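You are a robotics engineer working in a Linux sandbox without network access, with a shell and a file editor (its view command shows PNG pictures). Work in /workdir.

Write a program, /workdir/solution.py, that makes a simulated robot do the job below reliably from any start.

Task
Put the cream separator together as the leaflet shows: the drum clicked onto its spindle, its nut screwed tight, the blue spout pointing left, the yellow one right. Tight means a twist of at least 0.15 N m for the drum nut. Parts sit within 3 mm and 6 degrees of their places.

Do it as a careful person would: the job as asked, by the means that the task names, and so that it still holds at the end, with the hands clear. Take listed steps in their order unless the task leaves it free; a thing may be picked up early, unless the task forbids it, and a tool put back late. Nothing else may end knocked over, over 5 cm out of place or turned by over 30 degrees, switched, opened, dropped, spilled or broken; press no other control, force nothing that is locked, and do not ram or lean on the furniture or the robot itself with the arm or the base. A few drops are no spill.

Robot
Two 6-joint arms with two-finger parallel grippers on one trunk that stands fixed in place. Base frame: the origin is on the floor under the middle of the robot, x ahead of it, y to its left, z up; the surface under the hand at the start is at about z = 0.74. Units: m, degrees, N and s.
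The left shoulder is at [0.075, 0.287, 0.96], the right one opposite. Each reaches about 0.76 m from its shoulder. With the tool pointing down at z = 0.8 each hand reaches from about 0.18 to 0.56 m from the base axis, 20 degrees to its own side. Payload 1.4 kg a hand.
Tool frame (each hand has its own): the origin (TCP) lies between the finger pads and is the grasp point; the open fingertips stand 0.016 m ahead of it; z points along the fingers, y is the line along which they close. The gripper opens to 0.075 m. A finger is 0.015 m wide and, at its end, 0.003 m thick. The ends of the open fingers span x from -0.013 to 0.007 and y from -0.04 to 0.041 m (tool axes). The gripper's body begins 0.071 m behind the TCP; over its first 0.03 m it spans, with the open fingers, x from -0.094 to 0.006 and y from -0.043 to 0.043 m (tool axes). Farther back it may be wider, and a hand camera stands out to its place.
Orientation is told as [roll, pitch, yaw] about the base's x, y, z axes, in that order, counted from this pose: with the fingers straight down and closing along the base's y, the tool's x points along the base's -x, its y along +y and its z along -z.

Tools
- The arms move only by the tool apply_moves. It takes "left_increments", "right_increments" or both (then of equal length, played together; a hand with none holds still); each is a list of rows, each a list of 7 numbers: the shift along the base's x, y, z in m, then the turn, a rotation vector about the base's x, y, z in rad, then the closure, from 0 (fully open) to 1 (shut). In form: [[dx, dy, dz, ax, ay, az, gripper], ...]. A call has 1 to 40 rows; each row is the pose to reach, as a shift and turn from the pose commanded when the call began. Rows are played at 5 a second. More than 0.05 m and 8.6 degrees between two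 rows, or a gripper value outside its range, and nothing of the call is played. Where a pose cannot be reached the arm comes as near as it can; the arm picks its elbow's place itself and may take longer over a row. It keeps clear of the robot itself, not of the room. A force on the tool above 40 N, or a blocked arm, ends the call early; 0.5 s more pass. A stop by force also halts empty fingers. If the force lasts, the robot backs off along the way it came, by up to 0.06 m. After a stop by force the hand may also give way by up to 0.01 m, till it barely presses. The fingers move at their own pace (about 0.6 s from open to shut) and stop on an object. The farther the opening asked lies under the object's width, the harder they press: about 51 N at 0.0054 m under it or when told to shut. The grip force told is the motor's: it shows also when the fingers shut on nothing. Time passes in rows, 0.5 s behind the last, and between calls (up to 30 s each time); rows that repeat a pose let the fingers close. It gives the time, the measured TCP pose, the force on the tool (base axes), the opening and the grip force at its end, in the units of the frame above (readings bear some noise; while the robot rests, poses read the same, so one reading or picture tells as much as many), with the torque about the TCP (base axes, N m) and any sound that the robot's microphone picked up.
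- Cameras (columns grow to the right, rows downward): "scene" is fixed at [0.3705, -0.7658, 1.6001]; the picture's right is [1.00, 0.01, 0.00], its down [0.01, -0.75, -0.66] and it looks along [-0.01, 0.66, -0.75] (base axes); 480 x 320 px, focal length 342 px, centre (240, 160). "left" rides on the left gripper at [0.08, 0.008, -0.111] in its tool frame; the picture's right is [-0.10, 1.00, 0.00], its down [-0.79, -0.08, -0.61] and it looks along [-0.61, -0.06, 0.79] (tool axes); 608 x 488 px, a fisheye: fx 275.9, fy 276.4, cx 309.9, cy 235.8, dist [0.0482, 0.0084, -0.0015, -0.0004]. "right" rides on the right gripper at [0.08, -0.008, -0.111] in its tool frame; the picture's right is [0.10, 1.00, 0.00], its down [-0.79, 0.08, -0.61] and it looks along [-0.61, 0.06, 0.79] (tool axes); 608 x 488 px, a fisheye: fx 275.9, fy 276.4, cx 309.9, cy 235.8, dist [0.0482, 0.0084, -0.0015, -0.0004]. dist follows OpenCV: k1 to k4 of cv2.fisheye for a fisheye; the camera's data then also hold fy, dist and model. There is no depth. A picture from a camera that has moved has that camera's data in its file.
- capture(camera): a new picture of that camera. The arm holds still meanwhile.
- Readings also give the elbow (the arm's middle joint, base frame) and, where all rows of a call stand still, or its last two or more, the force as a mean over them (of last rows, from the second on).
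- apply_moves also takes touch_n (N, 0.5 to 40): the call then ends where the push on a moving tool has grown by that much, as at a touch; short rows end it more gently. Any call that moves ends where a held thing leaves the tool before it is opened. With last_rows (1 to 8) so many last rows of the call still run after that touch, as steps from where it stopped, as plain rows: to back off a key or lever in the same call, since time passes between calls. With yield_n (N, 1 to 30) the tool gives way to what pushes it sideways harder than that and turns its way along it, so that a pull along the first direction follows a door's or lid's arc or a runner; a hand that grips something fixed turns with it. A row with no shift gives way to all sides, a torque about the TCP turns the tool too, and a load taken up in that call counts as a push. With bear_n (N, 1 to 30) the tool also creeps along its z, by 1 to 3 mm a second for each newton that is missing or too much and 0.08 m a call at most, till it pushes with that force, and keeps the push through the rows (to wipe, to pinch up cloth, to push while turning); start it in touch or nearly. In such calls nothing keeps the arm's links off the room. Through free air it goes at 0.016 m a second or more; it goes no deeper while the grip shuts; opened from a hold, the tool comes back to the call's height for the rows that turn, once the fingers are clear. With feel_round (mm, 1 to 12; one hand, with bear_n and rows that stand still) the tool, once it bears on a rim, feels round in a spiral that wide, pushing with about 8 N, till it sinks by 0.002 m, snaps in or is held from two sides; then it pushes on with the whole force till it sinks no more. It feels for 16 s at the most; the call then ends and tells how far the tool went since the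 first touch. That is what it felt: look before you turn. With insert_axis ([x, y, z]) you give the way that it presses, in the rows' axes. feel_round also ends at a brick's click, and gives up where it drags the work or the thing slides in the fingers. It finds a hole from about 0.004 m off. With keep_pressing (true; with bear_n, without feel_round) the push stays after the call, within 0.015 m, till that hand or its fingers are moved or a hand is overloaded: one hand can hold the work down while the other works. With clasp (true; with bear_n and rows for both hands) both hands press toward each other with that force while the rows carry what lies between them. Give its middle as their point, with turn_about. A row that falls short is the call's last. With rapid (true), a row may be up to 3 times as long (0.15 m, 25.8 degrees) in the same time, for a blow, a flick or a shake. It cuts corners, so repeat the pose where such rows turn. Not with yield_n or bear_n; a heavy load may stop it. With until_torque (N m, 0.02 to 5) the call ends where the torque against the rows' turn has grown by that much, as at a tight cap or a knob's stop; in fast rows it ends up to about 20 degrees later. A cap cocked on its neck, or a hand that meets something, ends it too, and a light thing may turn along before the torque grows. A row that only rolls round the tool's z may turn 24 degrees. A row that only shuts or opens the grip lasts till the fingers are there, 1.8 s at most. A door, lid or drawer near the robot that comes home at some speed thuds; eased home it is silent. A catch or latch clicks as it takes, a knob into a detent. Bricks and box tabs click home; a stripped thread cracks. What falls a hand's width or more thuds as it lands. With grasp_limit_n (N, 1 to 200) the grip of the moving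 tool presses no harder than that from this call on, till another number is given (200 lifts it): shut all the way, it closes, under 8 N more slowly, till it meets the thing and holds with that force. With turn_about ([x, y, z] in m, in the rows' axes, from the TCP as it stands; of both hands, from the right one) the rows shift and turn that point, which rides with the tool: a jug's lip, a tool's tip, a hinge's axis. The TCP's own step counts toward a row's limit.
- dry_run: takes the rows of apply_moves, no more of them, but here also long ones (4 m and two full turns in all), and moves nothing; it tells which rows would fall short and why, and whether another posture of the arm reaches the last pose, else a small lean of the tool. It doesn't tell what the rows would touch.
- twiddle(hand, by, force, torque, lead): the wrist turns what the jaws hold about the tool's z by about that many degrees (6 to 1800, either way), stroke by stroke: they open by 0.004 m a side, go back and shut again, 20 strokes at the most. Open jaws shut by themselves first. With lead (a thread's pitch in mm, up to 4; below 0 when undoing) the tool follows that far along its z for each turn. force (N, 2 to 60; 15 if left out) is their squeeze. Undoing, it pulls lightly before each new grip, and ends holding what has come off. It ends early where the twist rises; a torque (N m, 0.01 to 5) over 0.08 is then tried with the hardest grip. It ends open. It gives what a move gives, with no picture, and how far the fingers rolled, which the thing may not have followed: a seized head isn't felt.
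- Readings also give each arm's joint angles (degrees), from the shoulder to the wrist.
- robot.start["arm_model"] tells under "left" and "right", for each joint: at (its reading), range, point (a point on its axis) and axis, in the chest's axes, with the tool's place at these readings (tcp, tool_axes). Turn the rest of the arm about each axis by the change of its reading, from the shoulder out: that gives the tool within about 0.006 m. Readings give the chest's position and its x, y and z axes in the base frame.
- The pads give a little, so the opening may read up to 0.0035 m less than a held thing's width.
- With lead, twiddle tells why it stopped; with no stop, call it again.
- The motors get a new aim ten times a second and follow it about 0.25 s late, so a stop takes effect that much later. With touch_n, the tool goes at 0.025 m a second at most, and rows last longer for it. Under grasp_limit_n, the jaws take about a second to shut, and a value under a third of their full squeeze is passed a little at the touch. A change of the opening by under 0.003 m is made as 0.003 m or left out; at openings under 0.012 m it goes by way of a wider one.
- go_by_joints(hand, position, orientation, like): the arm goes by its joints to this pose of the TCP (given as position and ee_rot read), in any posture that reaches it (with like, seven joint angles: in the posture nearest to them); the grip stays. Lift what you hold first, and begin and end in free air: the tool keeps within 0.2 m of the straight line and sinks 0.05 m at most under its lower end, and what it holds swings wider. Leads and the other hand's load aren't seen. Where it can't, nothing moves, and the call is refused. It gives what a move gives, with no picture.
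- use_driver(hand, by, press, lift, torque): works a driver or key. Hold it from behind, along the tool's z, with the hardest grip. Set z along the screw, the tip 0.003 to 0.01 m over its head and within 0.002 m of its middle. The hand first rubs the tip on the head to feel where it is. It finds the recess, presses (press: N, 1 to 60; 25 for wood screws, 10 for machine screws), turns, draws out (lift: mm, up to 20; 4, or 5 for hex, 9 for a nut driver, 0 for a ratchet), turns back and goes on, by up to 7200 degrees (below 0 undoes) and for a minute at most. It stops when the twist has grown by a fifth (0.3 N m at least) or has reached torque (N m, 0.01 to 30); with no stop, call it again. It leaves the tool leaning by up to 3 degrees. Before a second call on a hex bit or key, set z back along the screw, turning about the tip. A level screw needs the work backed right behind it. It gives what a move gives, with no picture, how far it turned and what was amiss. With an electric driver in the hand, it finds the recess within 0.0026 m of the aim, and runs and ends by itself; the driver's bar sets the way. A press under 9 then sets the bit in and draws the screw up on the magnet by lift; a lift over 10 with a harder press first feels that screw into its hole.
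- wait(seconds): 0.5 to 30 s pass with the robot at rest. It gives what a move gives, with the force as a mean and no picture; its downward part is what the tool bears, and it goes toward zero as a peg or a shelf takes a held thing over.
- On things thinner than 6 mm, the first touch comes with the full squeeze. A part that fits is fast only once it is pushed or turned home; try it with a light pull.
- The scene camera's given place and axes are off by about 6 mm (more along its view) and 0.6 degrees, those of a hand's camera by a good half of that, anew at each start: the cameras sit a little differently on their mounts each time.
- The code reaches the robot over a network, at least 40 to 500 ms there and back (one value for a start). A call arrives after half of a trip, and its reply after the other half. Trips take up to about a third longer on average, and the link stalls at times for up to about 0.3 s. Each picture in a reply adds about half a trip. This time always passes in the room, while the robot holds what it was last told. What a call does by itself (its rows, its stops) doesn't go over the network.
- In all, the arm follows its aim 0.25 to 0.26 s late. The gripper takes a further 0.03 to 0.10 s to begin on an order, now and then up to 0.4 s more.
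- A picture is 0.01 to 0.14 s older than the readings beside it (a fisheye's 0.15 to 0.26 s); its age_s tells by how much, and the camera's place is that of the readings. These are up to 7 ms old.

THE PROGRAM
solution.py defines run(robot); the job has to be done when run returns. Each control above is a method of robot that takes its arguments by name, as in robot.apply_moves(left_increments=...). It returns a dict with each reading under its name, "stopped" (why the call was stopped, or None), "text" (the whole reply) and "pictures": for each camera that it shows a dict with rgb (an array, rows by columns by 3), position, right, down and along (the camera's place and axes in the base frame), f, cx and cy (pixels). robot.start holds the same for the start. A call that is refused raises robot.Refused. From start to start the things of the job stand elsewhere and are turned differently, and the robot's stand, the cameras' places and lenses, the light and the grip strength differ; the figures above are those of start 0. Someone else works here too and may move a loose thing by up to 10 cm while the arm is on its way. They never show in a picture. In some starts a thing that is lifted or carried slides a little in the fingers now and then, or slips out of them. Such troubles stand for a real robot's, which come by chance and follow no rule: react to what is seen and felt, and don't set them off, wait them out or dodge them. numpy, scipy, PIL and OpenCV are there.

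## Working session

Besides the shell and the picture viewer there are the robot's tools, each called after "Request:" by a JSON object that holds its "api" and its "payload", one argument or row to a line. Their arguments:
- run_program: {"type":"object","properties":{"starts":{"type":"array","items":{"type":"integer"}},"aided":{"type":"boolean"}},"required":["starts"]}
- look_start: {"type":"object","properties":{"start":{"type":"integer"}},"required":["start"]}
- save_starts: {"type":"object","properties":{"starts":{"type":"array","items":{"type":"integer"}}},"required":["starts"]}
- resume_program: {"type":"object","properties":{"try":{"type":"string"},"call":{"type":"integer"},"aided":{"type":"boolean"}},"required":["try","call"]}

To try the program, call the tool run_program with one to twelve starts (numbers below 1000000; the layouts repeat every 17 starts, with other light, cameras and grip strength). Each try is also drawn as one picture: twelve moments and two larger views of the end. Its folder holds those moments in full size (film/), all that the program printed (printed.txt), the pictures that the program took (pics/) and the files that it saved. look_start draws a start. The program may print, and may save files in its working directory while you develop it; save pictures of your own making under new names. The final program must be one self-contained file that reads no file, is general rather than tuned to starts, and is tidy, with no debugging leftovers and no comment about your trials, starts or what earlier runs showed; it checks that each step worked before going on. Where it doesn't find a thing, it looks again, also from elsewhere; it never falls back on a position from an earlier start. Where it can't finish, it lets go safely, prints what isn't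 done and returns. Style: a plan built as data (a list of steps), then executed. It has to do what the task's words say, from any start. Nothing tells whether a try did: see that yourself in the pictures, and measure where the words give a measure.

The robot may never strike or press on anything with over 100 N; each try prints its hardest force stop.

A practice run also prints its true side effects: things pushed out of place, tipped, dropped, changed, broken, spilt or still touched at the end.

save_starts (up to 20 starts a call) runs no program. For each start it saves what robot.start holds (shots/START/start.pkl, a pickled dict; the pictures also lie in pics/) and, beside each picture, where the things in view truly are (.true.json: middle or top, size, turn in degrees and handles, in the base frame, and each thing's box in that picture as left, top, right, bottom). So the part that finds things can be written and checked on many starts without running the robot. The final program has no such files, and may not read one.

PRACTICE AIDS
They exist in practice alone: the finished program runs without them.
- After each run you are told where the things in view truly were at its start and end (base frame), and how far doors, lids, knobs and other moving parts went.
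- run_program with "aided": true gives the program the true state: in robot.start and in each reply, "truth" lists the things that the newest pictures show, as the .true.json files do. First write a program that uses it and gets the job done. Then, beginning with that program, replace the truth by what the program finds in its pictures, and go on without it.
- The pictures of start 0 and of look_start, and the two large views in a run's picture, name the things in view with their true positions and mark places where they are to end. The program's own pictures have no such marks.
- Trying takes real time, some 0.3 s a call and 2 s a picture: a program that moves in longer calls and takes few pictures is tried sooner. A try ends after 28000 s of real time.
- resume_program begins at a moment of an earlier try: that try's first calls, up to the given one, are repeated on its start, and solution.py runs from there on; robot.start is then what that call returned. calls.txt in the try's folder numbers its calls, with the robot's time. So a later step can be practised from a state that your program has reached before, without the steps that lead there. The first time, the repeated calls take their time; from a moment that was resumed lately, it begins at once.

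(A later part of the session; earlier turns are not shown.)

```bash
cd /workdir && cat src/g_rig.py zdev.py sim.py
```

```text
# ---------------------------------------------------------------- moving and looking

FRICTION = np.array([0.28, 0.2, 0.25, 0.42, 0.6, 0.6]) * DEG
SCATTER = np.array([0.1, 0.2, 0.3, 0.25, 0.15, 0.15]) * DEG
STIFFNESS = np.array([80, 80, 80, 10, 10, 10])
FINE_JOINTS = [1, 3, 4]
BRISK, CALM, SLOW = 35 * MM, 12 * MM, 4 * MM


def strides(tools):
    """How far the tool goes between poses, with a radian of turn counted as 0.3 m."""
    cosines = (np.sum(tools[..., 1:, :3, :3] * tools[..., :-1, :3, :3], axis=(-1, -2)) - 1) / 2
    return np.maximum(norm(np.diff(tools[..., :3, 3], axis=-2)), 0.3 * np.arccos(np.clip(cosines, -1, 1)))


def subdivided(hand, postures, most):
    """The postures, with as many between them as keep every stride under most."""
    postures = np.array(postures)
    while (counts := np.ceil(strides(tool_at(hand, postures)) / most + 1e-9).astype(int)).max() > 1:
        postures = np.vstack([postures[0]] + [np.linspace(a, b, n + 1)[1:] for a, b, n in zip(postures, postures[1:], counts)])
    return postures


def paced(hand, postures, pace):
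    """One posture for each row along a path, easing in and out."""
    postures = subdivided(hand, postures, 10 * MM)
    along = np.r_[0, np.cumsum(strides(tool_at(hand, postures)) + 1e-9)]
    marks = [along[-1]]
    while marks[-1] > 0:
        marks.append(marks[-1] - min(pace, 0.8 * MM + 0.6 * (along[-1] - marks[-1]), 5 * MM + 0.4 * marks[-1]))
    return np.stack([np.interp(marks[::-1], along, column) for column in postures.T], 1)


class Servo:
    """Learns how far each joint trails its command: by a drift, by the load, and by friction when it moves."""

    def __init__(self, hand):
        self.hand, self.mass = hand, 0.0
        self.drift, self.scale = np.zeros(6), np.ones(6)
        self.covariance = np.tile(np.diag([0.2 * DEG, 0.2]) ** 2, (6, 1, 1))

    def loads(self, joints):
        """The held weight's torques, and the friction as an angle; it grows with what a joint bears."""
        tool, points, axes = linkage(self.hand, joints)
        held = np.cross(axes, tool[:3, 3] - points)[:, 2] * 9.81 * self.mass
        return held, FRICTION + 0.17 * np.abs(held - weight_torques(tool, points, axes)) / STIFFNESS

    def friction(self, joints):
        return self.scale * self.loads(joints)[1]

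    def trail(self, joints, directions=0):
        held, friction = self.loads(joints)
        return self.drift + held / STIFFNESS + directions * self.scale * friction

    def doubt(self, angle):
        self.covariance[:, 0, 0] += angle**2

    def learn(self, joints, directions, trail):
        surprise = np.clip(trail - self.trail(joints, directions), -3 * SCATTER, 3 * SCATTER)
        for j in np.flatnonzero(directions):
            terms = np.array([1, directions[j] * self.loads(joints)[1][j]])
            shared = self.covariance[j] @ terms
            gain = shared / (terms @ shared + SCATTER[j] ** 2)
            self.drift[j] += gain[0] * surprise[j]
            self.scale[j] = np.clip(self.scale[j] + gain[1] * surprise[j], 0.3, 2.5)
            self.covariance[j] += np.diag([0.03 * DEG, 0.02]) ** 2 - np.outer(gain, shared)


class Rig:
    """The robot: moves that make up for the joints' friction, and pictures that go into the belief."""

    sounds = ""

    def __init__(self, robot, kinds):
        self.robot, self.belief = robot, Belief(kinds)
        self.servos = {hand: Servo(hand) for hand in SIDE}
        self.closure = {hand: 0.0 for hand in SIDE}
        self.commands = {hand: self.read_joints(robot.start, hand) for hand in SIDE}
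        self.take(robot.start)

    @staticmethod
    def read_joints(reply, hand):
        rotation = Rotation.from_euler("xyz", reply[hand + "_ee_rot"], degrees=True).as_matrix()
        return joints_for(hand, frame(reply[hand + "_position"], rotation @ DOWN))

    def take(self, reply):
        self.reply = reply
        self.sounds += "".join(line for line in reply["text"].splitlines() if line.startswith("heard"))
        joints = {hand: self.read_joints(reply, hand) for hand in SIDE}
        self.belief.follow({hand: Reading(joints[hand], self.commands[hand] - joints[hand], reply[hand + "_width"])
                            for hand in SIDE})

    def joints(self, hand):
        return self.belief.readings[hand].joints

    def width(self, hand):
        return self.belief.readings[hand].width

    def anchor(self, hand):
        """Gives the arm a command that is known exactly, where it stands."""
        tool = tool_at(hand, self.joints(hand))
        angles = Rotation.from_matrix(tool[:3, :3] @ DOWN).as_euler("xyz", degrees=True)
        reply = self.robot.go_by_joints(hand=hand, position=tool[:3, 3].tolist(), orientation=angles.tolist())
        self.commands[hand] = self.joints(hand)
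        self.take(reply)

    def rows(self, hand, commands):
        """Joint commands as rows, with turns that run on past half a circle."""
        start, rows = tool_at(hand, self.commands[hand]), [np.zeros(7)]
        for tool in tool_at(hand, commands):
            row = np.r_[difference(tool, start), self.closure[hand]]
            if norm(row[3:6] - rows[-1][3:6]) > np.pi:
                row[3:6] -= 2 * np.pi * unit(row[3:6])
            rows.append(row)
        return np.array(rows[1:])

    def play(self, hand, commands, **options):
        """Sends joint commands, in as few calls as their number and their turns allow."""
        commands = subdivided(hand, np.vstack([self.commands[hand], commands]), 42 * MM)[1:]
        while len(commands):
            rows = self.rows(hand, commands[:40])
            count = 1 + np.cumprod(norm(np.diff(rows[:, 3:6], axis=0)) < 8.5 * DEG).sum()
            reply = self.robot.apply_moves(**{hand + "_increments": rows[:count].tolist()}, **options)
            self.commands[hand], commands = commands[count - 1], commands[count:]
            self.take(reply)
            if reply["stopped"] or "out of reach" in reply["text"]:
                self.anchor(hand)
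                raise Trouble(f"the {hand} arm was stopped: {reply['stopped'] or 'out of reach'}")

    def move(self, hand, postures, pace, free=True):
        """Takes the joints' readings through these postures, then eases the command so that they rest."""
        servo = self.servos[hand]
        path = paced(hand, np.vstack([self.joints(hand), postures]), pace)
        steps = np.diff(path, axis=0)
        directions = np.sign(steps) * (np.abs(steps).sum(0) > 0.05 * DEG)
        commands = np.array([joints + servo.trail(joints, way) for joints, way in zip(path[1:], directions)])
        start = self.joints(hand)
        self.play(hand, np.vstack([commands, commands[-1], path[-1] + servo.trail(path[-1])]))
        servo.doubt(0.008 * min(norm(path[-1] - start), 0.6))
        if free:
            steady = np.cumprod(directions[::-1] == directions[-1], axis=0)[::-1]
            beyond = (self.joints(hand) - path[-1]) * directions[-1]
            telling = (beyond < -2 * SCATTER) | (np.abs(np.sum(steps * steady, axis=0)) > 2 * SCATTER)
            servo.learn(path[-1], directions[-1] * telling, commands[-1] - self.joints(hand))

    def postures_to(self, hand, tool):
        """The postures along a straight line from where the tool is."""
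        start = self.belief.tool(hand)
        count = int(strides(np.array([start, tool]))[0] / (15 * MM)) + 1
        postures = np.array([self.belief.joints_to(hand, blend(start, tool, (i + 1) / count)) for i in range(count)])
        if joint_room(postures).min() < 0:
            raise Trouble(f"the {hand} arm can't reach")
        return postures

    def glide(self, hand, tool, pace=CALM, free=True):
        self.move(hand, self.postures_to(hand, tool), pace, free)

    def nudge(self, hand, point, shift, free=True):
        """Shifts a point that rides with the tool by shoulder and wrist alone: few joints, little error."""
        change = np.zeros(6)
        change[FINE_JOINTS] = np.linalg.solve(point_slopes(hand, self.joints(hand), point)[:, FINE_JOINTS], shift)
        if np.abs(change).max() > 4 * DEG or joint_room(self.joints(hand) + change) < 0:
            self.glide(hand, shifted(self.belief.tool(hand), shift), SLOW, free)
        else:
            self.move(hand, [self.joints(hand) + change], SLOW, free)

    def sinking(self, hand, point, depth):
        """The shoulder's turn that lowers a point riding with the tool, and the point's shift with it."""
        slope = point_slopes(hand, self.joints(hand), point)[:, 1]
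        return np.eye(6)[1] * depth / -slope[2], slope * depth / -slope[2]

    def swing(self, hand, point, shift):
        """The wrist's turn that shifts a point riding with the tool sideways."""
        slopes = point_slopes(hand, self.joints(hand), point)
        return np.r_[0, 0, 0, np.linalg.solve(slopes[:2, 3:5], shift[:2]), 0]

    def rub(self, hand, point, shift, reach, depth=5 * MM):
        """Bears lightly on a rim, and sweeps a point to and fro round a place so that it drops into a hole there."""
        joints = self.joints(hand)
        slopes, friction = point_slopes(hand, joints, point), self.servos[hand].friction(joints)
        levers, force = norm(slopes[:2].T), depth * STIFFNESS[1] / slopes[2, 1] ** 2
        middle = joints + self.servos[hand].trail(joints) + self.swing(hand, point, shift) - force * slopes[2] / STIFFNESS
        slow = np.interp(np.arange(37), [0, 3, 14, 34, 36], [0, 0, 1, -1, -1])
        commands = np.tile(middle, (37, 1))
        commands[:, 1] += friction[1]
        commands[:, 3] += slow * reach / levers[3] + np.sign(np.diff(slow, prepend=0)) * friction[3]
        commands[:, 4] += np.resize([0, 1, 0, -1], 37) * (reach / levers[4] + friction[4] + 0.5 * force * levers[4] / STIFFNESS[4])
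        self.play(hand, np.vstack([commands, middle]))

    def press(self, hand, tool, force):
        """Pushes down from about this pose, by winding up the soft joints, and eases off again."""
        joints = self.belief.joints_to(hand, tool)
        wind = point_slopes(hand, joints, tool_at(hand, joints)[:3, 3]).T @ (-force * Z) / STIFFNESS
        rising = np.linspace(0, 1, int(force / 3.5) + 2)
        self.play(hand, joints + self.servos[hand].trail(joints) + np.r_[rising, 1, rising[::-1]][:, None] * wind)

    def wind(self, hand, tools):
        """Takes a tool that grips something through these poses; gives the twist about z that holds it back."""
        path = np.array([self.belief.joints_to(hand, tool) for tool in tools])
        commands = [joints + self.servos[hand].trail(joints, way) for joints, way in zip(path[1:], np.sign(np.diff(path, axis=0)))]
        self.play(hand, np.array(commands + commands[-1:]))
        upright = linkage(hand, path[-1])[2][:, 2]
        return upright @ (self.joints(hand) - path[-1]) / np.sum(upright**2 / STIFFNESS)

    def reaches(self, hand, postures):
        """Whether the robot itself finds this path in reach and clear of its own body."""
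        postures = subdivided(hand, np.vstack([self.joints(hand), postures]), 60 * MM)[1:]
        some = np.unique(np.linspace(0, len(postures) - 1, 40).astype(int))
        return "fall short" not in self.robot.dry_run(**{hand + "_increments": self.rows(hand, postures[some]).tolist()})["text"]

    def set_opening(self, hand, opening, force=200):
        self.closure[hand] = float(np.clip(1 - opening / OPEN, 0, 1))
        self.play(hand, np.tile(self.commands[hand], (3, 1)), grasp_limit_n=force)

    def picture(self, hand):
        return Picture(self.robot.capture(camera=hand)["pictures"][hand], hand, self.belief.readings)


# ================= dev only
import pickle,os,json,time,sys
np.set_printoptions(suppress=True,linewidth=200,precision=1)
class Spy:
    def __init__(s,r,n=0): s.r=r; s.start=r.start; s.Refused=r.Refused; s.n=n; s.t=0
    def __getattr__(s,name):
        f=getattr(s.r,name)
        def g(**kw):
            r=f(**kw); s.n+=1; s.t=r.get('t',s.t)
            if name not in('capture','dry_run'):
                x=' | '.join(l for l in r['text'].split('\n') if not l.startswith(('stops so far','t:','left_','right_','chest','left joints','right joints')))
                if x: say('NOTE',x[:400])
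            if name=='dry_run' and 'short' in r['text']: say('DRY',r['text'][:300])
            return r
        return g
SPY=[None]; LOGF=open('trace.txt','w') if 'runs/' in os.getcwd() or 1 else None
def say(*a): print(f'[{SPY[0].n} {SPY[0].t:.0f}]',*a,file=LOGF,flush=True)
def rel(job,t):
    p=inverse(job.belief.one('base').pose)@job.belief.where(t); return f'{p[:3,3]*1000} tilt{p[:2,2]/DEG} yaw{heading(p[:,0])/DEG:.0f}'
def short(k): return k.split()[0][:4] if 'spout' in k or k.startswith('top') else k.split()[-1][:4]
def wrap_method(cls,name,before=None,after=None):
    f=getattr(cls,name)
    def g(self,*a,**k):
        if before: before(self,*a,**k)
        r=f(self,*a,**k)
        if after: after(self,r,*a,**k)
        return r
    setattr(cls,name,g)
CUR={}
def after_pic(rig,p,hand): CUR['pic']=p
QS={}
wrap_method(Belief,'see',after=lambda B,q,p,t,*a: QS.__setitem__(t,q))
wrap_method(Job,'look',before=lambda *a: QS.clear())
_print=print
def print(*a,**k):
    _print(*a,**k)
    if not k: say('PRINT',*a)
def after_look(job,_,hand,*a):
    Q=QS
    p=CUR['pic']; B=job.belief; t=B.held(hand) or CUR.get('thing') or B.one('base')
    if t.pose is None: t=B.one('base')
    say('look',hand[0],' '.join(f'{short(k.kind)}{q:.2f}'.replace('0.','.') +'!'*k.missed for k,q in Q.items() if q is not None and (q<0.5 and not k.fitted or k is t or k.kind=='base')),'|',short(t.kind),rel(job,t))
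    E=np.vstack([B.visible_edges(p,x,B.where(x))[0] for x in B.known()])
    pickle.dump(dict(jpg=cv2.imencode('.png',np.ascontiguousarray(p.rgb[...,::-1]))[1],focal=p.focal,centre=p.centre,bend=p.bend,pose=p.pose,edges=E.astype(np.float32),target=carry(B.where(t),t.middle),half=t.body.reach*1.3+0.025,things=[(x.kind,B.where(x),x.holder) for x in B.known()],tool=B.tool(hand),width=job.rig.width(hand),hand=hand),open(f'look{SPY[0].n:04}.pkl','wb'))
def after_move(rig,r,hand,postures,pace,free=True):
    t=rig.belief.held(hand)
    if t and JOB and norm(rig.belief.where(t)[:2,3]-rig.belief.one('base').pose[:2,3])<0.03 or not free: say('  move',pace*1000,'err',(tool_at(hand,rig.joints(hand))-tool_at(hand,np.array(postures[-1])))[:3,3]*1000,rel(JOB[0],t) if t else '','F',np.array(rig.reply.get(hand+'_mean force',rig.reply[hand+'_contact_force'])))
def before_take(job,thing,g):
    if not g: return
    CUR['thing']=thing; T=thing.pose@g.pose
    say('TAKE',thing.kind,g.hand,f'cost{g.cost:.1f} w{g.grip.width} tilt{np.arctan2(g.pose[2,0],-g.pose[2,2])/-DEG:.0f} h{g.pose[2,3]*1000:.0f}',T[:3,3]*1000,joints_for(g.hand,T)/DEG,'STAGE' if g.stage is not None else '')
JOB=[]
wrap_method(Job,'chart',before=lambda job,P: pickle.dump([(dict(rgb=p.rgb,f=p.focal[0],fy=p.focal[1],cx=p.centre[0]+.5,cy=p.centre[1]+.5,dist=p.bend[:4][::-1]),p.hand,{h:vars(r) for h,r in p.readings.items()}) for p in P],open('survey.pkl','wb')))
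wrap_method(Job,'push',after=lambda job,r,t,part,f: say('  push',f,rel(job,t)))
wrap_method(Rig,'picture',after=after_pic); wrap_method(Job,'look',after=after_look); wrap_method(Rig,'move',after=after_move); wrap_method(Job,'approach',before=before_take)
wrap_method(Rig,'set_opening',after=lambda rig,r,hand,o,force=200: say('  grip',f'{o*1000:.0f}->{rig.width(hand)*1000:.1f} {rig.reply[hand+"_grip_force"]}N') if o==0 else None)
def after_play(rig,r,hand,commands,**k):
    F=np.array(rig.reply[hand+'_contact_force'])
    if norm(F)>16: say('  FORCE',F)
wrap_method(Rig,'play',after=after_play)
SERVO=open('servo.txt','w')
def before_learn(sv,q,d,trail):
    if JOB:
        rig=JOB[0].rig; hand=[h for h in SIDE if rig.servos[h] is sv][0]; t=rig.belief.held(hand)
        print(hand,(t.kind if t else 'none').replace(' ','_'),*np.round(np.r_[rig.joints(hand)/DEG,d,trail/DEG,sv.trail(q,d)/DEG],2),file=SERVO,flush=True)
wrap_method(Servo,'learn',before=before_learn)
wrap_method(Rig,'rub',after=lambda rig,r,hand,*a,**k: say('  RUB',rel(JOB[0],rig.belief.held(hand))))
wrap_method(Rig,'wind',after=lambda rig,r,hand,tools: say('  wind',f'{difference(tools[-1],tools[0])[5]/DEG:.0f} twist {r:.2f} T',rig.reply[hand+'_ft_torque'][2],rig.sounds))
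def truth_now(job,kind):
    if 'truth' not in SPY[0].start: return
    T=SPY[0].capture(camera='scene')['truth']
    say('TRUTH',[(t['name'],t['centre'],t['yaw'],t['tilt'],t['foot_top_z']) for t in T if t['name']==kind and t['centre'][2]>0.8])
wrap_method(Job,'persist',after=lambda job,r,w,t,step: truth_now(job,step.kind))
wrap_method(Job,'search',before=lambda job,t,*a: say('SEARCH',t.kind),after=lambda job,r,t,*a: say('  found',t.pose is not None and rel(job,t)))
class Pk(pickle.Pickler):
    def persistent_id(s,o):
        if isinstance(o,Spy): return 'robot'
        if o is SPY[0].Refused: return 'robot'
        if isinstance(o,Turned): return ('shape',ALLSH().index(o))
    def reducer_override(s,o):
        if isinstance(o,type) and globals().get(o.__name__) is o and o.__module__==__name__: return (eval,(o.__name__,))
        return NotImplemented
def ALLSH(): return [x for v in SHAPES.values() for x in v if x is not NOZZLE_TIP]+[PEG,COLLAR,HOLDER,COLUMN,TRUNK,NOZZLE_TIP]
class Un(pickle.Unpickler):
    def persistent_load(s,i): return SPY[0] if i=='robot' else ALLSH()[i[1]]
    def find_class(s,m,n):
        if n=='eval': return lambda x: globals()[x]
        return super().find_class(m,n)
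def checkpoint(job,i):
    with open(f'state{i:02}.pkl','wb') as f: Pk(f).dump((job,i,SPY[0].n,SPY[0].t))
    say('CHECKPOINT',i,'call',SPY[0].n)
def truth_all(job):
    if 'truth' in SPY[0].start: say('END',[(short(t['name']),t['yaw'],t['tilt'],t['foot_top_z'][0]) for t in SPY[0].capture(camera='scene')['truth'] if t['name'] in SHAPES])
def fixup(job):
    for t in job.belief.things: t.shapes=SHAPES[t.kind]
    job.troubles=(Trouble,SPY[0].Refused,np.linalg.LinAlgError)
    if not hasattr(job,'shunned'):
        job.shunned={h:[] for h in SIDE}; job.hand='left'; job.belief.one('base').fitted=True
        for t in job.belief.things: t.missed=t.faint=False
def run(robot):
    global TRIES; TRIES=MAXTRIES
    SPY[0]=spy=Spy(robot)
    if RESUME: job,first,spy.n,spy.t=Un(open('/workdir/runs/'+RESUME,'rb')).load(); JOB.append(job); fixup(job)
    else:
        job=Job(spy); JOB.append(job); job.survey(); first=0
        say('survey',job.belief.one('base').pose[:3,3]*1000,[t.kind for t in job.belief.things if t.pose is None])
    try:
        if 'before' in globals(): first=before(job)
        for i in range(first,LAST):
            checkpoint(job,i); getattr(job,PLAN[i][0])(PLAN[i][1])
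        checkpoint(job,LAST)
        if 'extra' in globals(): extra(job)
    except job.troubles as e: print('TROUBLE',e)
    if LAST==len(PLAN): job.withdraw(); truth_all(job)
"""kinematic dry run of the plan on a saved survey"""
from dev import *
import builtins
LOG=[]; J=[None]; LOW=[9,'']
def setq(rig,hand,q,w=None):
    rd=dict(rig.belief.readings); rd[hand]=Reading(q,np.zeros(6),rd[hand].width if w is None else w); rig.belief.readings=rd; rig.commands[hand]=q
def move(rig,hand,postures,pace,free=True):
    job=J[0]; P=subdivided(hand,np.vstack([rig.joints(hand),postures]),8*MM)
    if joint_room(P).min()<-0.5*DEG: LOG.append(f'LIMIT{joint_room(P).min()/DEG:.0f}'+sys._getframe(1).f_code.co_name+str(np.minimum(P-JOINT_LOW,JOINT_HIGH-P).min(0).argmin()))
    T=joints_for(hand,np.array([rig.belief.true_tool(hand,q)[0] for q in P[::2]]))
    held=rig.belief.held(hand)
    c=job.planner.clearance(hand,T,gripper_balls(round(rig.width(hand),3)),rig.belief.bodies(but=held)).min()
    if c<LOW[0] and sys._getframe(1).f_code.co_name!='screw' and not (sys._getframe(2).f_code.co_name=='swing' and rig.width(hand)<0.02): LOW[:]=c,sys._getframe(1).f_code.co_name+'/'+sys._getframe(2).f_code.co_name
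    if held and free and not job.on_stack(held) and sys._getframe(2).f_code.co_name not in('insert',):
        R=job.planner.riding(hand)[len(gripper_balls(round(rig.width(hand),3))):]; cs=arm_balls(hand,T,R)[0][:,:len(R)].reshape(-1,3); cs=cs[cs[:,2]>TABLE+(0.056 if held.kind in ON_PEGS+('tank stopper',) else 0.02)]
        if len(cs) and (c:=job.room.gap(cs,rig.belief.bodies(but=held)).min())<0.004: LOG.append(f'HELD{c*1000:.0f}{sys._getframe(1).f_code.co_name}')
    DIST[0]+=len(paced(hand,P,pace))
    setq(rig,hand,np.array(postures[-1]))
DIST=[0]
Rig.move=move
Rig.reaches=lambda *a: True
def set_opening(rig,hand,o,force=200):
    rig.closure[hand]=float(np.clip(1-o/OPEN,0,1)); setq(rig,hand,rig.joints(hand),J[0].grasp.grip.width*MM if o==0 else min(o,OPEN))
Rig.set_opening=set_opening
def press(rig,hand,tool,f): setq(rig,hand,rig.belief.joints_to(hand,tool)); rig.sounds+='snap'
Rig.press=press
def wind(rig,hand,tools):
    P=np.array([rig.belief.joints_to(hand,t) for t in tools])
    if joint_room(P).min()<0: LOG.append('WINDLIMIT')
    setq(rig,hand,P[-1]); W[0]+=1; return 1.0*(J[0].lifted(rig.belief.one('drum nut'),PLAN[9][1])<0.2)
W=[0]
Rig.wind=wind
def look(job,hand,wanted=None): job.picture=None; N[0]+=1; return set(job.belief.known())
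N=[0]
Job.look=look
lib.find_yaw=lambda B,P,t: t.pose
def search(job,thing,part=None): thing.missed=False
Job.search=search
ap=Job.approach
def approach(job,thing,g):
    if g: LOG.append(f'{g.hand[0]}{g.cost:.1f}'+('S' if g.stage is not None else ''))
    return ap(job,thing,g)
Job.approach=approach
lib.print=lambda *a: LOG.append('!'+' '.join(map(str,a)))
def fresh(s):
    job=state(('040' if s<9 else 'sv')+f'_start{s}/state00.pkl'); J[0]=job; job.troubles=(Trouble,)
    for t in job.belief.things: t.shapes=SHAPES[t.kind]
    return job
def shove(job,thing,rng,far=0.1):
    B=job.belief; old=thing.pose
    for _ in range(300):
        a=rng.uniform(0,7); new=shifted(old,rng.uniform(0.04,far)*np.array([np.cos(a),np.sin(a),0]))
        skin=np.vstack([carry(p,s.skin(8*MM)) for s,p in thing.bodies(new)]); skin[:,2]=np.maximum(skin[:,2],TABLE+9*MM)
        if job.room.gap(skin,B.bodies(but=thing)).min()>8*MM and job.room.to_edge[grid_cells(skin)].min()>0 and skin[:,0].min()>0.17: thing.pose=new; return True
def play(job,first=0,last=len(PLAN),rng=None,verbose=True):
    out=[]
    for i in range(first,last):
        action,part=PLAN[i]; LOG.clear(); LOW[:]=9,''; t=time.time()
        if rng is not None and action=='fit' and part.kind not in ON_PEGS+('tank stopper',) and rng.random()<0.5:
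            if shove(job,job.belief.one(part.kind),rng): LOG.append('~')
        if action=='aim':
            th=job.belief.one(part.kind); th.pose=th.pose@frame(rotation=turn(RANDOM.choice([-12,12])*DEG*Z))
        try: getattr(job,action)(part); ok=True
        except Trouble as e: ok=False; LOG[:]=list(dict.fromkeys(LOG))+['FAILED']
        if LOG: out.append(f"{part.kind.split()[0 if 'spout' in part.kind or 'top' in part.kind[:3] else -1][:4]}:"+','.join(LOG)+(f'[{LOW[0]*1000:.0f} {LOW[1]}]' if LOW[0]<-0.0005 else '')+(f'({time.time()-t:.0f}s)' if time.time()-t>8 else ''))
        if not ok: break
    return ' '.join(out)
if __name__=='__main__':
    for a in sys.argv[1:]:
        s=int(a); job=fresh(s%17); t=time.time(); DIST[0]=N[0]=0
        print(s,play(job,rng=np.random.default_rng(s) if s>=17 else None),f'| {time.time()-t:.0f}s rows{DIST[0]} looks{N[0]}',flush=True)
```

```bash
cd /workdir && export OMP_NUM_THREADS=1 OPENBLAS_NUM_THREADS=1 && (python3 -c "from dev import *" ; (python3 sim.py 0 1 2 3 4 5 6 7 8 > o1.txt 2>&1 &) ; (python3 sim.py 9 10 11 12 13 14 15 16 > o2.txt 2>&1 &) ) ; cat src/d_belief.py src/f_finding.py
```

```text
# ---------------------------------------------------------------- what is known


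@dataclass
class Reading:
    """An arm's joints as read, how far they trail their command, and the gripper's opening."""

    joints: np.ndarray
    trail: np.ndarray
    width: float


class Thing:
    """A part of the separator. Its pose is in the base frame, or in the tool frame of its holder."""

    def __init__(self, kind, slot):
        self.kind, self.slot = kind, slot
        self.shapes = SHAPES[kind]
        self.body, self.hue = self.shapes[0], HUE_OF.get(kind, "grey")
        self.middle = self.body.height / 2 * Z
        self.pose = self.holder = None
        self.fitted = self.missed = self.faint = False

    def bodies(self, pose):
        return [(shape, pose @ shape.place) for shape in self.shapes]


# An arm's errors: joint offsets, sag under weight, backlash, the place of its foot, the camera's
# mount, and a slack that changes as the arm moves.
OFFSET, SAG, LASH, FOOT, SEAT, SLACK = (slice(6 * i, 6 * i + 6) for i in range(6))
ARM_GUESS = np.r_[np.zeros(6), np.array([0, 0.04, 0, 0.28, 0.28, 0]) * DEG,
                  [-0.35, -0.04, -0.03, -0.05, -0.22, -0.2], np.zeros(18)]
ARM_SPREAD = np.r_[[1.8 * DEG] * 6, np.array([0, 0.04, 0.06, 0.2, 0.2, 0.1]) * DEG, [0.15, 0.05, 0.05, 0.08, 0.12, 0.12],
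                   [2.5 * MM] * 3, [0.5 * DEG] * 3, [3 * MM] * 3, [0.3 * DEG] * 3, [0.45 * MM] * 3, [0.1 * DEG] * 3]
TRUNK_SPREAD = np.array([7 * MM, 0, 0, 0, 0, 1.5 * DEG])
LEAST_QUALITY = 0.42


def spread(across, up, tilt, yaw):
    """A pose's standard deviations, from millimetres and degrees."""
    return np.array([across * MM, across * MM, up * MM, tilt * DEG, tilt * DEG, yaw * DEG])


class Belief:
    """One Kalman filter over the errors of both arms and the poses of all things."""

    def __init__(self, kinds):
        self.arm_slot = {hand: 36 * i + np.arange(36) for i, hand in enumerate(SIDE)}
        self.things = [Thing(kind, 72 + 6 * i + np.arange(6)) for i, kind in enumerate(kinds)]
        self.errors = {hand: ARM_GUESS.copy() for hand in SIDE}
        self.covariance = np.diag(np.r_[ARM_SPREAD, ARM_SPREAD, np.zeros(6 * len(kinds))] ** 2)
        feet = np.concatenate([slot[FOOT] for slot in self.arm_slot.values()])
        trunk = np.vstack([np.linalg.inv(twists(shoulder(hand))) * TRUNK_SPREAD for hand in SIDE])
        self.covariance[np.ix_(feet, feet)] += trunk @ trunk.T
        self.readings = {}
        self.woods = {hand: [] for hand in SIDE}

    def all(self, kind):
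        return [thing for thing in self.things if thing.kind == kind]

    def one(self, kind):
        return self.all(kind)[0]

    def known(self):
        return [thing for thing in self.things if thing.pose is not None]

    def held(self, hand):
        return next((thing for thing in self.things if thing.holder == hand), None)

    def follow(self, readings):
        """Takes new readings; the farther an arm has moved, the less is known of its slack."""
        for hand, reading in readings.items():
            moved = norm(reading.joints - self.readings.get(hand, reading).joints)
            keep = np.exp(-moved / (20 * DEG) - 0.25 * min(1, moved / DEG) - 0.02)
            slot = self.arm_slot[hand][SLACK]
            self.errors[hand][SLACK] *= keep
            self.covariance[slot] *= keep
            self.covariance[:, slot] *= keep
            self.covariance[slot, slot] += (1 - keep**2) * ARM_SPREAD[SLACK] ** 2
        self.readings = readings

    def true_tool(self, hand, joints, trail=np.zeros(6)):
        """Where the tool truly is at these readings, and how that depends on the arm's errors."""
        errors = self.errors[hand]
        tool, points, axes = linkage(hand, joints)
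        torques = weight_torques(tool, points, axes)
        hinges = np.vstack([np.cross(points, axes).T, axes.T])
        slopes = np.hstack([hinges, hinges * torques, hinges * trail, twists(shoulder(hand)),
                            np.zeros((6, 6)), twists(tool[:3, 3])])
        tool = tool_at(hand, joints + errors[OFFSET] + errors[SAG] * torques + errors[LASH] * trail)
        tool = nudged(tool, errors[FOOT], shoulder(hand))
        return nudged(tool, errors[SLACK], tool[:3, 3]), slopes

    def tool(self, hand):
        return self.true_tool(hand, self.readings[hand].joints, self.readings[hand].trail)[0]

    def joints_to(self, hand, tool, trail=np.zeros(6)):
        """The readings at which the tool truly has this pose."""
        wanted = tool
        for _ in range(4):
            wanted = wanted @ inverse(self.true_tool(hand, joints_for(hand, wanted), trail)[0]) @ tool
        return joints_for(hand, wanted)

    def read_as(self, hand, postures):
        """About how the joints read when the arm truly has these postures."""
        errors, usual = self.errors[hand], np.array([10, 25, 75, 65, 90, 0]) * DEG
        tools = inverse(nudged(np.eye(4), errors[FOOT], shoulder(hand))) @ tool_at(hand, postures)
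        return joints_for(hand, tools) - errors[OFFSET] - errors[SAG] * weight_torques(*linkage(hand, usual))

    def mount(self, hand):
        return nudged(MOUNT[hand], self.errors[hand][SEAT], MOUNT[hand][:3, 3])

    def where(self, thing):
        return self.tool(thing.holder) @ thing.pose if thing.holder else thing.pose

    def suppose(self, thing, pose, deviations, holder=None):
        """Forgets what was known of a thing and starts from this pose, given in the base frame."""
        parent = self.tool(holder) if holder else np.eye(4)
        thing.pose, thing.holder = inverse(parent) @ pose, holder
        axes = np.kron(np.eye(2), parent[:3, :3])
        self.covariance[thing.slot] = self.covariance[:, thing.slot] = 0
        self.covariance[np.ix_(thing.slot, thing.slot)] = axes.T @ np.diag(deviations**2) @ axes

    def loosen(self, thing, deviations):
        """Allows that the thing may have moved by about this much."""
        axes = np.kron(np.eye(2), self.tool(thing.holder)[:3, :3] if thing.holder else np.eye(3))
        self.covariance[np.ix_(thing.slot, thing.slot)] += axes.T @ np.diag(deviations**2) @ axes

    def slide(self, thing, size):
        """Allows that a held thing may have slid between the pads, by about so many millimetres."""
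        self.covariance[thing.slot, thing.slot] += (size * np.array([MM, 0.1 * MM, MM, 0.3 * DEG, 2 * DEG, 0.3 * DEG])) ** 2

    def tool_slopes(self, hand):
        slopes = np.zeros((6, len(self.covariance)))
        slopes[:, self.arm_slot[hand]] = self.true_tool(hand, self.readings[hand].joints, self.readings[hand].trail)[1]
        return slopes

    def camera_slopes(self, hand):
        slopes, tool = self.tool_slopes(hand), self.tool(hand)
        slopes[:, self.arm_slot[hand][SEAT]] = twists((tool @ self.mount(hand))[:3, 3], tool[:3, :3])
        return slopes

    def thing_slopes(self, thing):
        slopes = self.tool_slopes(thing.holder) if thing.holder else np.zeros((6, len(self.covariance)))
        axes = self.tool(thing.holder)[:3, :3] if thing.holder else np.eye(3)
        slopes[:, thing.slot] = twists(carry(self.where(thing), thing.middle), axes)
        return slopes

    def absorb(self, slopes, sighting):
        shared = self.covariance @ slopes.T
        gain = shared @ np.linalg.inv(np.eye(6) + sighting.information @ slopes @ shared)
        change = gain @ sighting.pull
        self.covariance -= gain @ sighting.information @ shared.T
        self.covariance = (self.covariance + self.covariance.T) / 2
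        for hand in SIDE:
            self.errors[hand] += change[self.arm_slot[hand]]
        for thing in self.known():
            thing.pose = nudged(thing.pose, change[thing.slot], carry(thing.pose, thing.middle))

    def measure(self, picture, outline, centre, slopes, least):
        """Fits an outline and gives the quality; learns from it if that is at least the least."""
        slopes = np.linalg.solve(twists(centre), slopes - self.camera_slopes(picture.hand))
        sighting = fit_outline(picture, outline, centre, slopes @ self.covariance @ slopes.T)
        if sighting is None:
            return None
        if sighting.surprise > 4.5:
            return 0.0
        if sighting.quality >= least:
            self.absorb(slopes, sighting)
            picture.pose = self.tool(picture.hand) @ self.mount(picture.hand)
        return sighting.quality

    def attend(self, picture):
        self.follow(picture.readings)
        picture.aim(self.tool(picture.hand) @ self.mount(picture.hand), self.mount(picture.hand))
        if len(self.woods[picture.hand]) < 9 and (wood := picture.wood()) is not None:
            self.woods[picture.hand].append(wood)

    def hue_score(self, picture, pixels, hue):
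        return picture.hue_score(pixels, hue, np.median(self.woods[picture.hand], 0))

    def see_fingers(self, picture):
        tool = self.tool(picture.hand)
        points, tangents = finger_edges(picture.readings[picture.hand].width)

        def outline(twist):
            pose = nudged(tool, twist, tool[:3, 3])
            return carry(pose, points), tangents @ pose[:3, :3].T

        self.measure(picture, outline, tool[:3, 3], self.tool_slopes(picture.hand), 0.6)
        picture.aim(picture.pose, self.mount(picture.hand))

    def see_stand(self, picture):
        """The two front edges of the robot's stand are a landmark for a camera ahead of it."""
        line = STAND_EDGE + np.linspace(-0.25, 0.25, 80)[:, None] * Y
        points = np.vstack([line, line - STAND_THICKNESS * Z])
        points = points[picture.shows(points)]

        def outline(twist):
            return carry(nudged(np.eye(4), twist, STAND_EDGE), points), np.tile(turn(twist[3:]) @ Y, (len(points), 1))

        if picture.eye[0] > STAND_EDGE[0] + 0.1 and len(points) > len(line):
            self.measure(picture, outline, STAND_EDGE, np.zeros((6, len(self.covariance))), 0.55)

    def bodies(self, but=None):
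        return [body for thing in self.known() if thing is not but for body in thing.bodies(self.where(thing))]

    def visible_edges(self, picture, thing, pose):
        """A thing's edges at this pose, without those that anything hides."""
        step = 3.5 * norm(carry(pose, thing.middle) - picture.eye) / picture.focal[0]
        own, rest, all_points, all_tangents = thing.bodies(pose), self.bodies(but=thing), [], []
        for shape, place in own:
            points, tangents = shape.edges(carry(inverse(place), picture.eye), step)
            points, tangents = carry(place, points), tangents @ place[:3, :3].T
            seen = picture.shows(points)
            rays = unit(points - picture.eye)
            for body, stand in own + rest:
                middle = carry(stand, body.height / 2 * Z) - picture.eye
                near = seen & (middle @ middle - (rays @ middle) ** 2 < body.reach**2)
                if stand is not place and near.any():
                    back = inverse(stand)
                    seen[near] = ~body.hides(carry(back, points[near]), carry(back, picture.eye))
            all_points.append(points[seen])
            all_tangents.append(tangents[seen])
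        return np.vstack(all_points), np.vstack(all_tangents)

    def see(self, picture, thing, least=LEAST_QUALITY):
        """The quality of a thing's fit in a picture, from 0 to 1; None if it is out of view."""
        pose = self.where(thing)
        centre = carry(pose, thing.middle)
        if angle_between(centre - picture.eye, picture.pose[:3, 2]) > 70 * DEG:
            return None
        last = {}

        def outline(twist):
            if not last or norm((twist - last["twist"]) * [1, 1, 1, 0.05, 0.05, 0.05]) > 1.2 * MM:
                last.update(twist=twist, edges=self.visible_edges(picture, thing, nudged(pose, twist, centre)))
            change = nudged(pose, twist, centre) @ inverse(nudged(pose, last["twist"], centre))
            return carry(change, last["edges"][0]), last["edges"][1] @ change[:3, :3].T

        return self.measure(picture, outline, centre, self.thing_slopes(thing), least)


# ---------------------------------------------------------------- finding things


def likeness(belief, pictures, thing, middles, axes, blur):
    """How much each place and axis looks like the thing, over all pictures that show it."""
    total, weights = np.zeros(len(middles)), np.full(len(middles), 0.6)
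    for picture in pictures:
        some = np.flatnonzero(in_sight(picture, middles, belief.bodies(but=thing)))
        if not len(some):
            continue
        toward, axis = picture.eye - middles[some], axes[some]
        view = np.rint(np.arccos(np.clip(np.sum(unit(toward) * axis, axis=1), -1, 1)) / (10 * DEG)).astype(int)
        across = unit(np.cross(axis, toward))
        basis = (np.stack([np.cross(across, axis), across, axis], 1) @ picture.pose[:3, :3]).astype(np.float32)
        origin = ((-toward - thing.middle[2] * axis) @ picture.pose[:3, :3]).astype(np.float32)[:, None]
        points, tangents, inner = (part[view] @ basis for part in thing.body.templates())
        pixels = picture.lens(points + origin)
        along = picture.lens(points + origin + np.float32(MM) * tangents) - pixels
        clear = picture.clear[picture.cells(pixels)]
        edges = np.sum(picture.edge_score(pixels, along[..., ::-1] * [1, -1], blur) * clear, axis=1)
        hue = belief.hue_score(picture, picture.lens(inner + origin), thing.hue).mean(1)
        weight = clear.mean(1) ** 2 * np.minimum(1, (0.35 / norm(toward)) ** 2)
        total[some] += weight * edges / np.maximum(clear.sum(1), 1) * (0.25 + 0.75 * hue)
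        weights[some] += weight
    return total / weights


def vacant(belief, thing, middles):
    """Which places no other known thing takes up."""
    free = np.ones(len(middles), bool)
    for other in belief.known():
        if other is not thing and not other.holder:
            room = 0.8 * (min(thing.body.radius, thing.middle[2] + 10 * MM) + min(other.body.radius, other.body.reach))
            free &= norm((middles - carry(other.pose, other.middle))[:, :2]) > room
    return free


def leaders(middles, merit, apart, count):
    """The best places that lie some way apart."""
    chosen = []
    for i in np.argsort(-merit)[:3000]:
        if len(chosen) < count and (not chosen or norm(middles[chosen] - middles[i]).min() > apart):
            chosen.append(i)
    return chosen


def candidates(belief, pictures, thing, rests, allowed, count):
    """Poses at which the thing may be, best first, with their likeness. Rests are (tilt, origin's z)."""
    middles, axes = [], []
    for tilt, height in rests:
        places, votes = level(height + np.cos(tilt) * thing.middle[2]), np.zeros(allowed.shape)
        votes[allowed] = hue_votes(belief, pictures, places[allowed.ravel()], thing.hue, belief.bodies(but=thing))
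        likely = smooth(votes, np.clip(thing.body.radius / 0.016, 0.5, 2)) > 0.1
        places = places[likely.ravel() & allowed.ravel() & vacant(belief, thing, places)]
        for yaw in np.arange(0, 360, 24 if np.sin(tilt) > 0.1 else 360) * DEG:
            middles.append(places)
            axes.append(np.tile(turn(yaw * Z) @ turn(tilt * Y) @ Z, (len(places), 1)))
    middles, axes = np.vstack(middles), np.vstack(axes)
    if not len(middles):
        return []
    merit = np.concatenate([likeness(belief, pictures, thing, middles[i:i + 5000], axes[i:i + 5000], 4)
                            for i in range(0, len(middles), 5000)])
    best = leaders(middles + 0.03 * axes, merit, 0.02, 2 * count + 6)
    middles, axes = middles[best], axes[best]
    for blur, shift, lean in [(2, 4, 8), (2, 3, 8), (2, 2, 6), (1, 1.5, 4), (1, 1, 3), (1, 0.6, 2)]:
        jitter = RANDOM.normal(size=(2, len(middles), 50, 3)) * (np.arange(50) > 0)[:, None]
        lean *= DEG * np.where(np.abs(axes[:, 2]) > 0.7, 0.008 / thing.body.reach, 1)[:, None, None]
        middles = (middles[:, None] + jitter[0] * shift * MM * [1, 1, 0.4]).reshape(-1, 3)
        axes = unit(axes[:, None] + jitter[1] * lean * [1, 1, 0.3]).reshape(-1, 3)
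        merit = likeness(belief, pictures, thing, middles, axes, blur)
        best = merit.reshape(-1, 50).argmax(1) + np.arange(0, len(merit), 50)
        middles, axes, merit = middles[best], axes[best], merit[best]
    return [(frame(middles[i] - thing.middle[2] * axes[i], turn_onto(Z, axes[i])), merit[i])
            for i in leaders(middles, merit * vacant(belief, thing, middles), 0.02, count)]


def find_yaw(belief, pictures, thing):
    """The thing's pose turned to where its nozzle shows or, for the base, its lugs and their screws."""
    def votes(marks, hue):
        points = carry(thing.pose, (about(2, yaws) @ marks.T).transpose(0, 2, 1)).reshape(-1, 3)
        bodies = belief.bodies(but=thing) + [(thing.body, thing.pose)]
        return hue_votes(belief, pictures, points, hue, bodies).reshape(len(yaws), -1).mean(1)

    yaws = np.arange(-180, 180) * DEG
    if thing.kind == "base":
        lugs = np.array([[x, side * r, 5] for side in (1, -1) for r in (78, 92) for x in (-9, 9)]) * MM
        screws = np.array([[0, side * 84, 7] for side in (1, -1)]) * MM
        merit = (votes(lugs, "green") + votes(screws, "grey")) * (np.abs(yaws) < 60 * DEG)
    else:
        shares = np.linspace(0.25, 0.95, 4)[:, None]
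        merit = sum(votes(carry(tube.place, shares * tube.height * Z), thing.hue) for tube in (NOZZLE, NOZZLE_TIP))
    merit = sum(np.roll(merit, k) * (5 - abs(k)) for k in range(-4, 5))
    return thing.pose @ frame(rotation=turn(yaws[merit.argmax()] * Z))


def sweep(belief, pictures, things, least=LEAST_QUALITY):
    """Fits the things in every picture; gives the qualities by picture and thing."""
    qualities = []
    for picture in pictures:
        belief.attend(picture)
        qualities.append([belief.see(picture, thing, least) for thing in things])
    return np.array(qualities, float)


def find_base(belief, pictures):
    """The belief that fits the green base best, of several tries with the pictures in different orders."""
    for picture in pictures:
        belief.attend(picture)
        belief.see_fingers(picture)
    places = level(TABLE + 0.06)
    votes = hue_votes(belief, pictures, places, "green", []) * (np.abs(places[:, 1]) < 0.4)
    place = places[smooth(votes.reshape(GRID.shape[:2]), 4).argmax()]
    base = belief.one("base")
    base.shapes = [base.body]
    belief.suppose(base, frame([*place[:2], TABLE]), spread(20, 0.1, 0.05, 0.01))
    outside = carry(base.pose, base.body.skin(15 * MM))
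    hidden = np.array([1 - picture.shows(outside).mean() + norm(picture.eye - place) for picture in pictures])
    tries = []
    for _ in range(4):
        attempt = deepcopy(belief, {id(shape): shape for shapes in SHAPES.values() for shape in shapes})
        order = [pictures[i] for i in np.argsort(hidden + RANDOM.normal(0, 0.08, len(hidden)))]
        fit = np.nansum(sweep(attempt, order, [attempt.one("base")], 0.5) ** 2)
        strain = sum(np.sum(((errors - ARM_GUESS) / (ARM_SPREAD + 1e-9)) ** 2) for errors in attempt.errors.values())
        tries.append((fit - 0.02 * strain, attempt))
    merit, belief = max(tries, key=lambda pair: pair[0])
    if merit < 0.12 * len(pictures):
        raise Trouble("the green base was not found")
    base = belief.one("base")
    for picture in pictures:
        belief.attend(picture)
        belief.see_stand(picture)
    for picture in pictures:
        belief.attend(picture)
    base.pose, base.shapes, base.fitted = find_yaw(belief, pictures, base), SHAPES["base"], True
    belief.loosen(base, spread(0, 0, 0, 2))
    return belief


def adopt(belief, pictures, thing, pose, stands_at=None):
    """Takes a candidate pose as the thing's; one that is nearly upright is set square on what it stands on."""
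    deviations = spread(3, 2, 4, 4)
    if stands_at is not None and pose[2, 2] > 0.98:
        pose, deviations = frame([*carry(pose, thing.middle)[:2], stands_at]), spread(3, 0.3, 0.2, 3)
    belief.suppose(thing, pose, deviations)
    if thing.kind in SPOUTS:
        belief.suppose(thing, find_yaw(belief, pictures, thing), deviations)


def locate(belief, pictures, thing, rests, allowed):
    """Looks for a thing on the allowed cells; True if its outline fits the pictures there."""
    thing.pose = thing.holder = None
    for pose, _ in candidates(belief, pictures, thing, rests, allowed, 3):
        floors = [height for tilt, height in rests if tilt == 0 and abs(height - pose[2, 3]) < 4 * MM]
        adopt(belief, pictures, thing, pose, floors[0] if floors and thing.kind != "drum nut" else None)
        if np.sum(sweep(belief, pictures, [thing], np.inf) > LEAST_QUALITY) >= 2:
            return True
    thing.pose = None
    return False


def locate_over(belief, pictures, thing, seat, rise):
    """Looks for a thing at its seat, or hanging on the stack up to rise above it."""
    merits = {}
    for lift in np.arange(0, rise, 3 * MM):
        adopt(belief, pictures, thing, shifted(seat, lift * Z))
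        belief.suppose(thing, thing.pose, spread(0.7, 0.7, 1, 3) if lift == 0 else spread(2, 1, 5, 3))
        qualities = sweep(belief, pictures, [thing], np.inf)
        if np.sum(qualities > LEAST_QUALITY) >= 2:
            merits[lift] = np.nansum(qualities)
    thing.pose = None
    if merits:
        lift = max(merits, key=merits.get)
        adopt(belief, pictures, thing, shifted(seat, lift * Z))
    return bool(merits)
```

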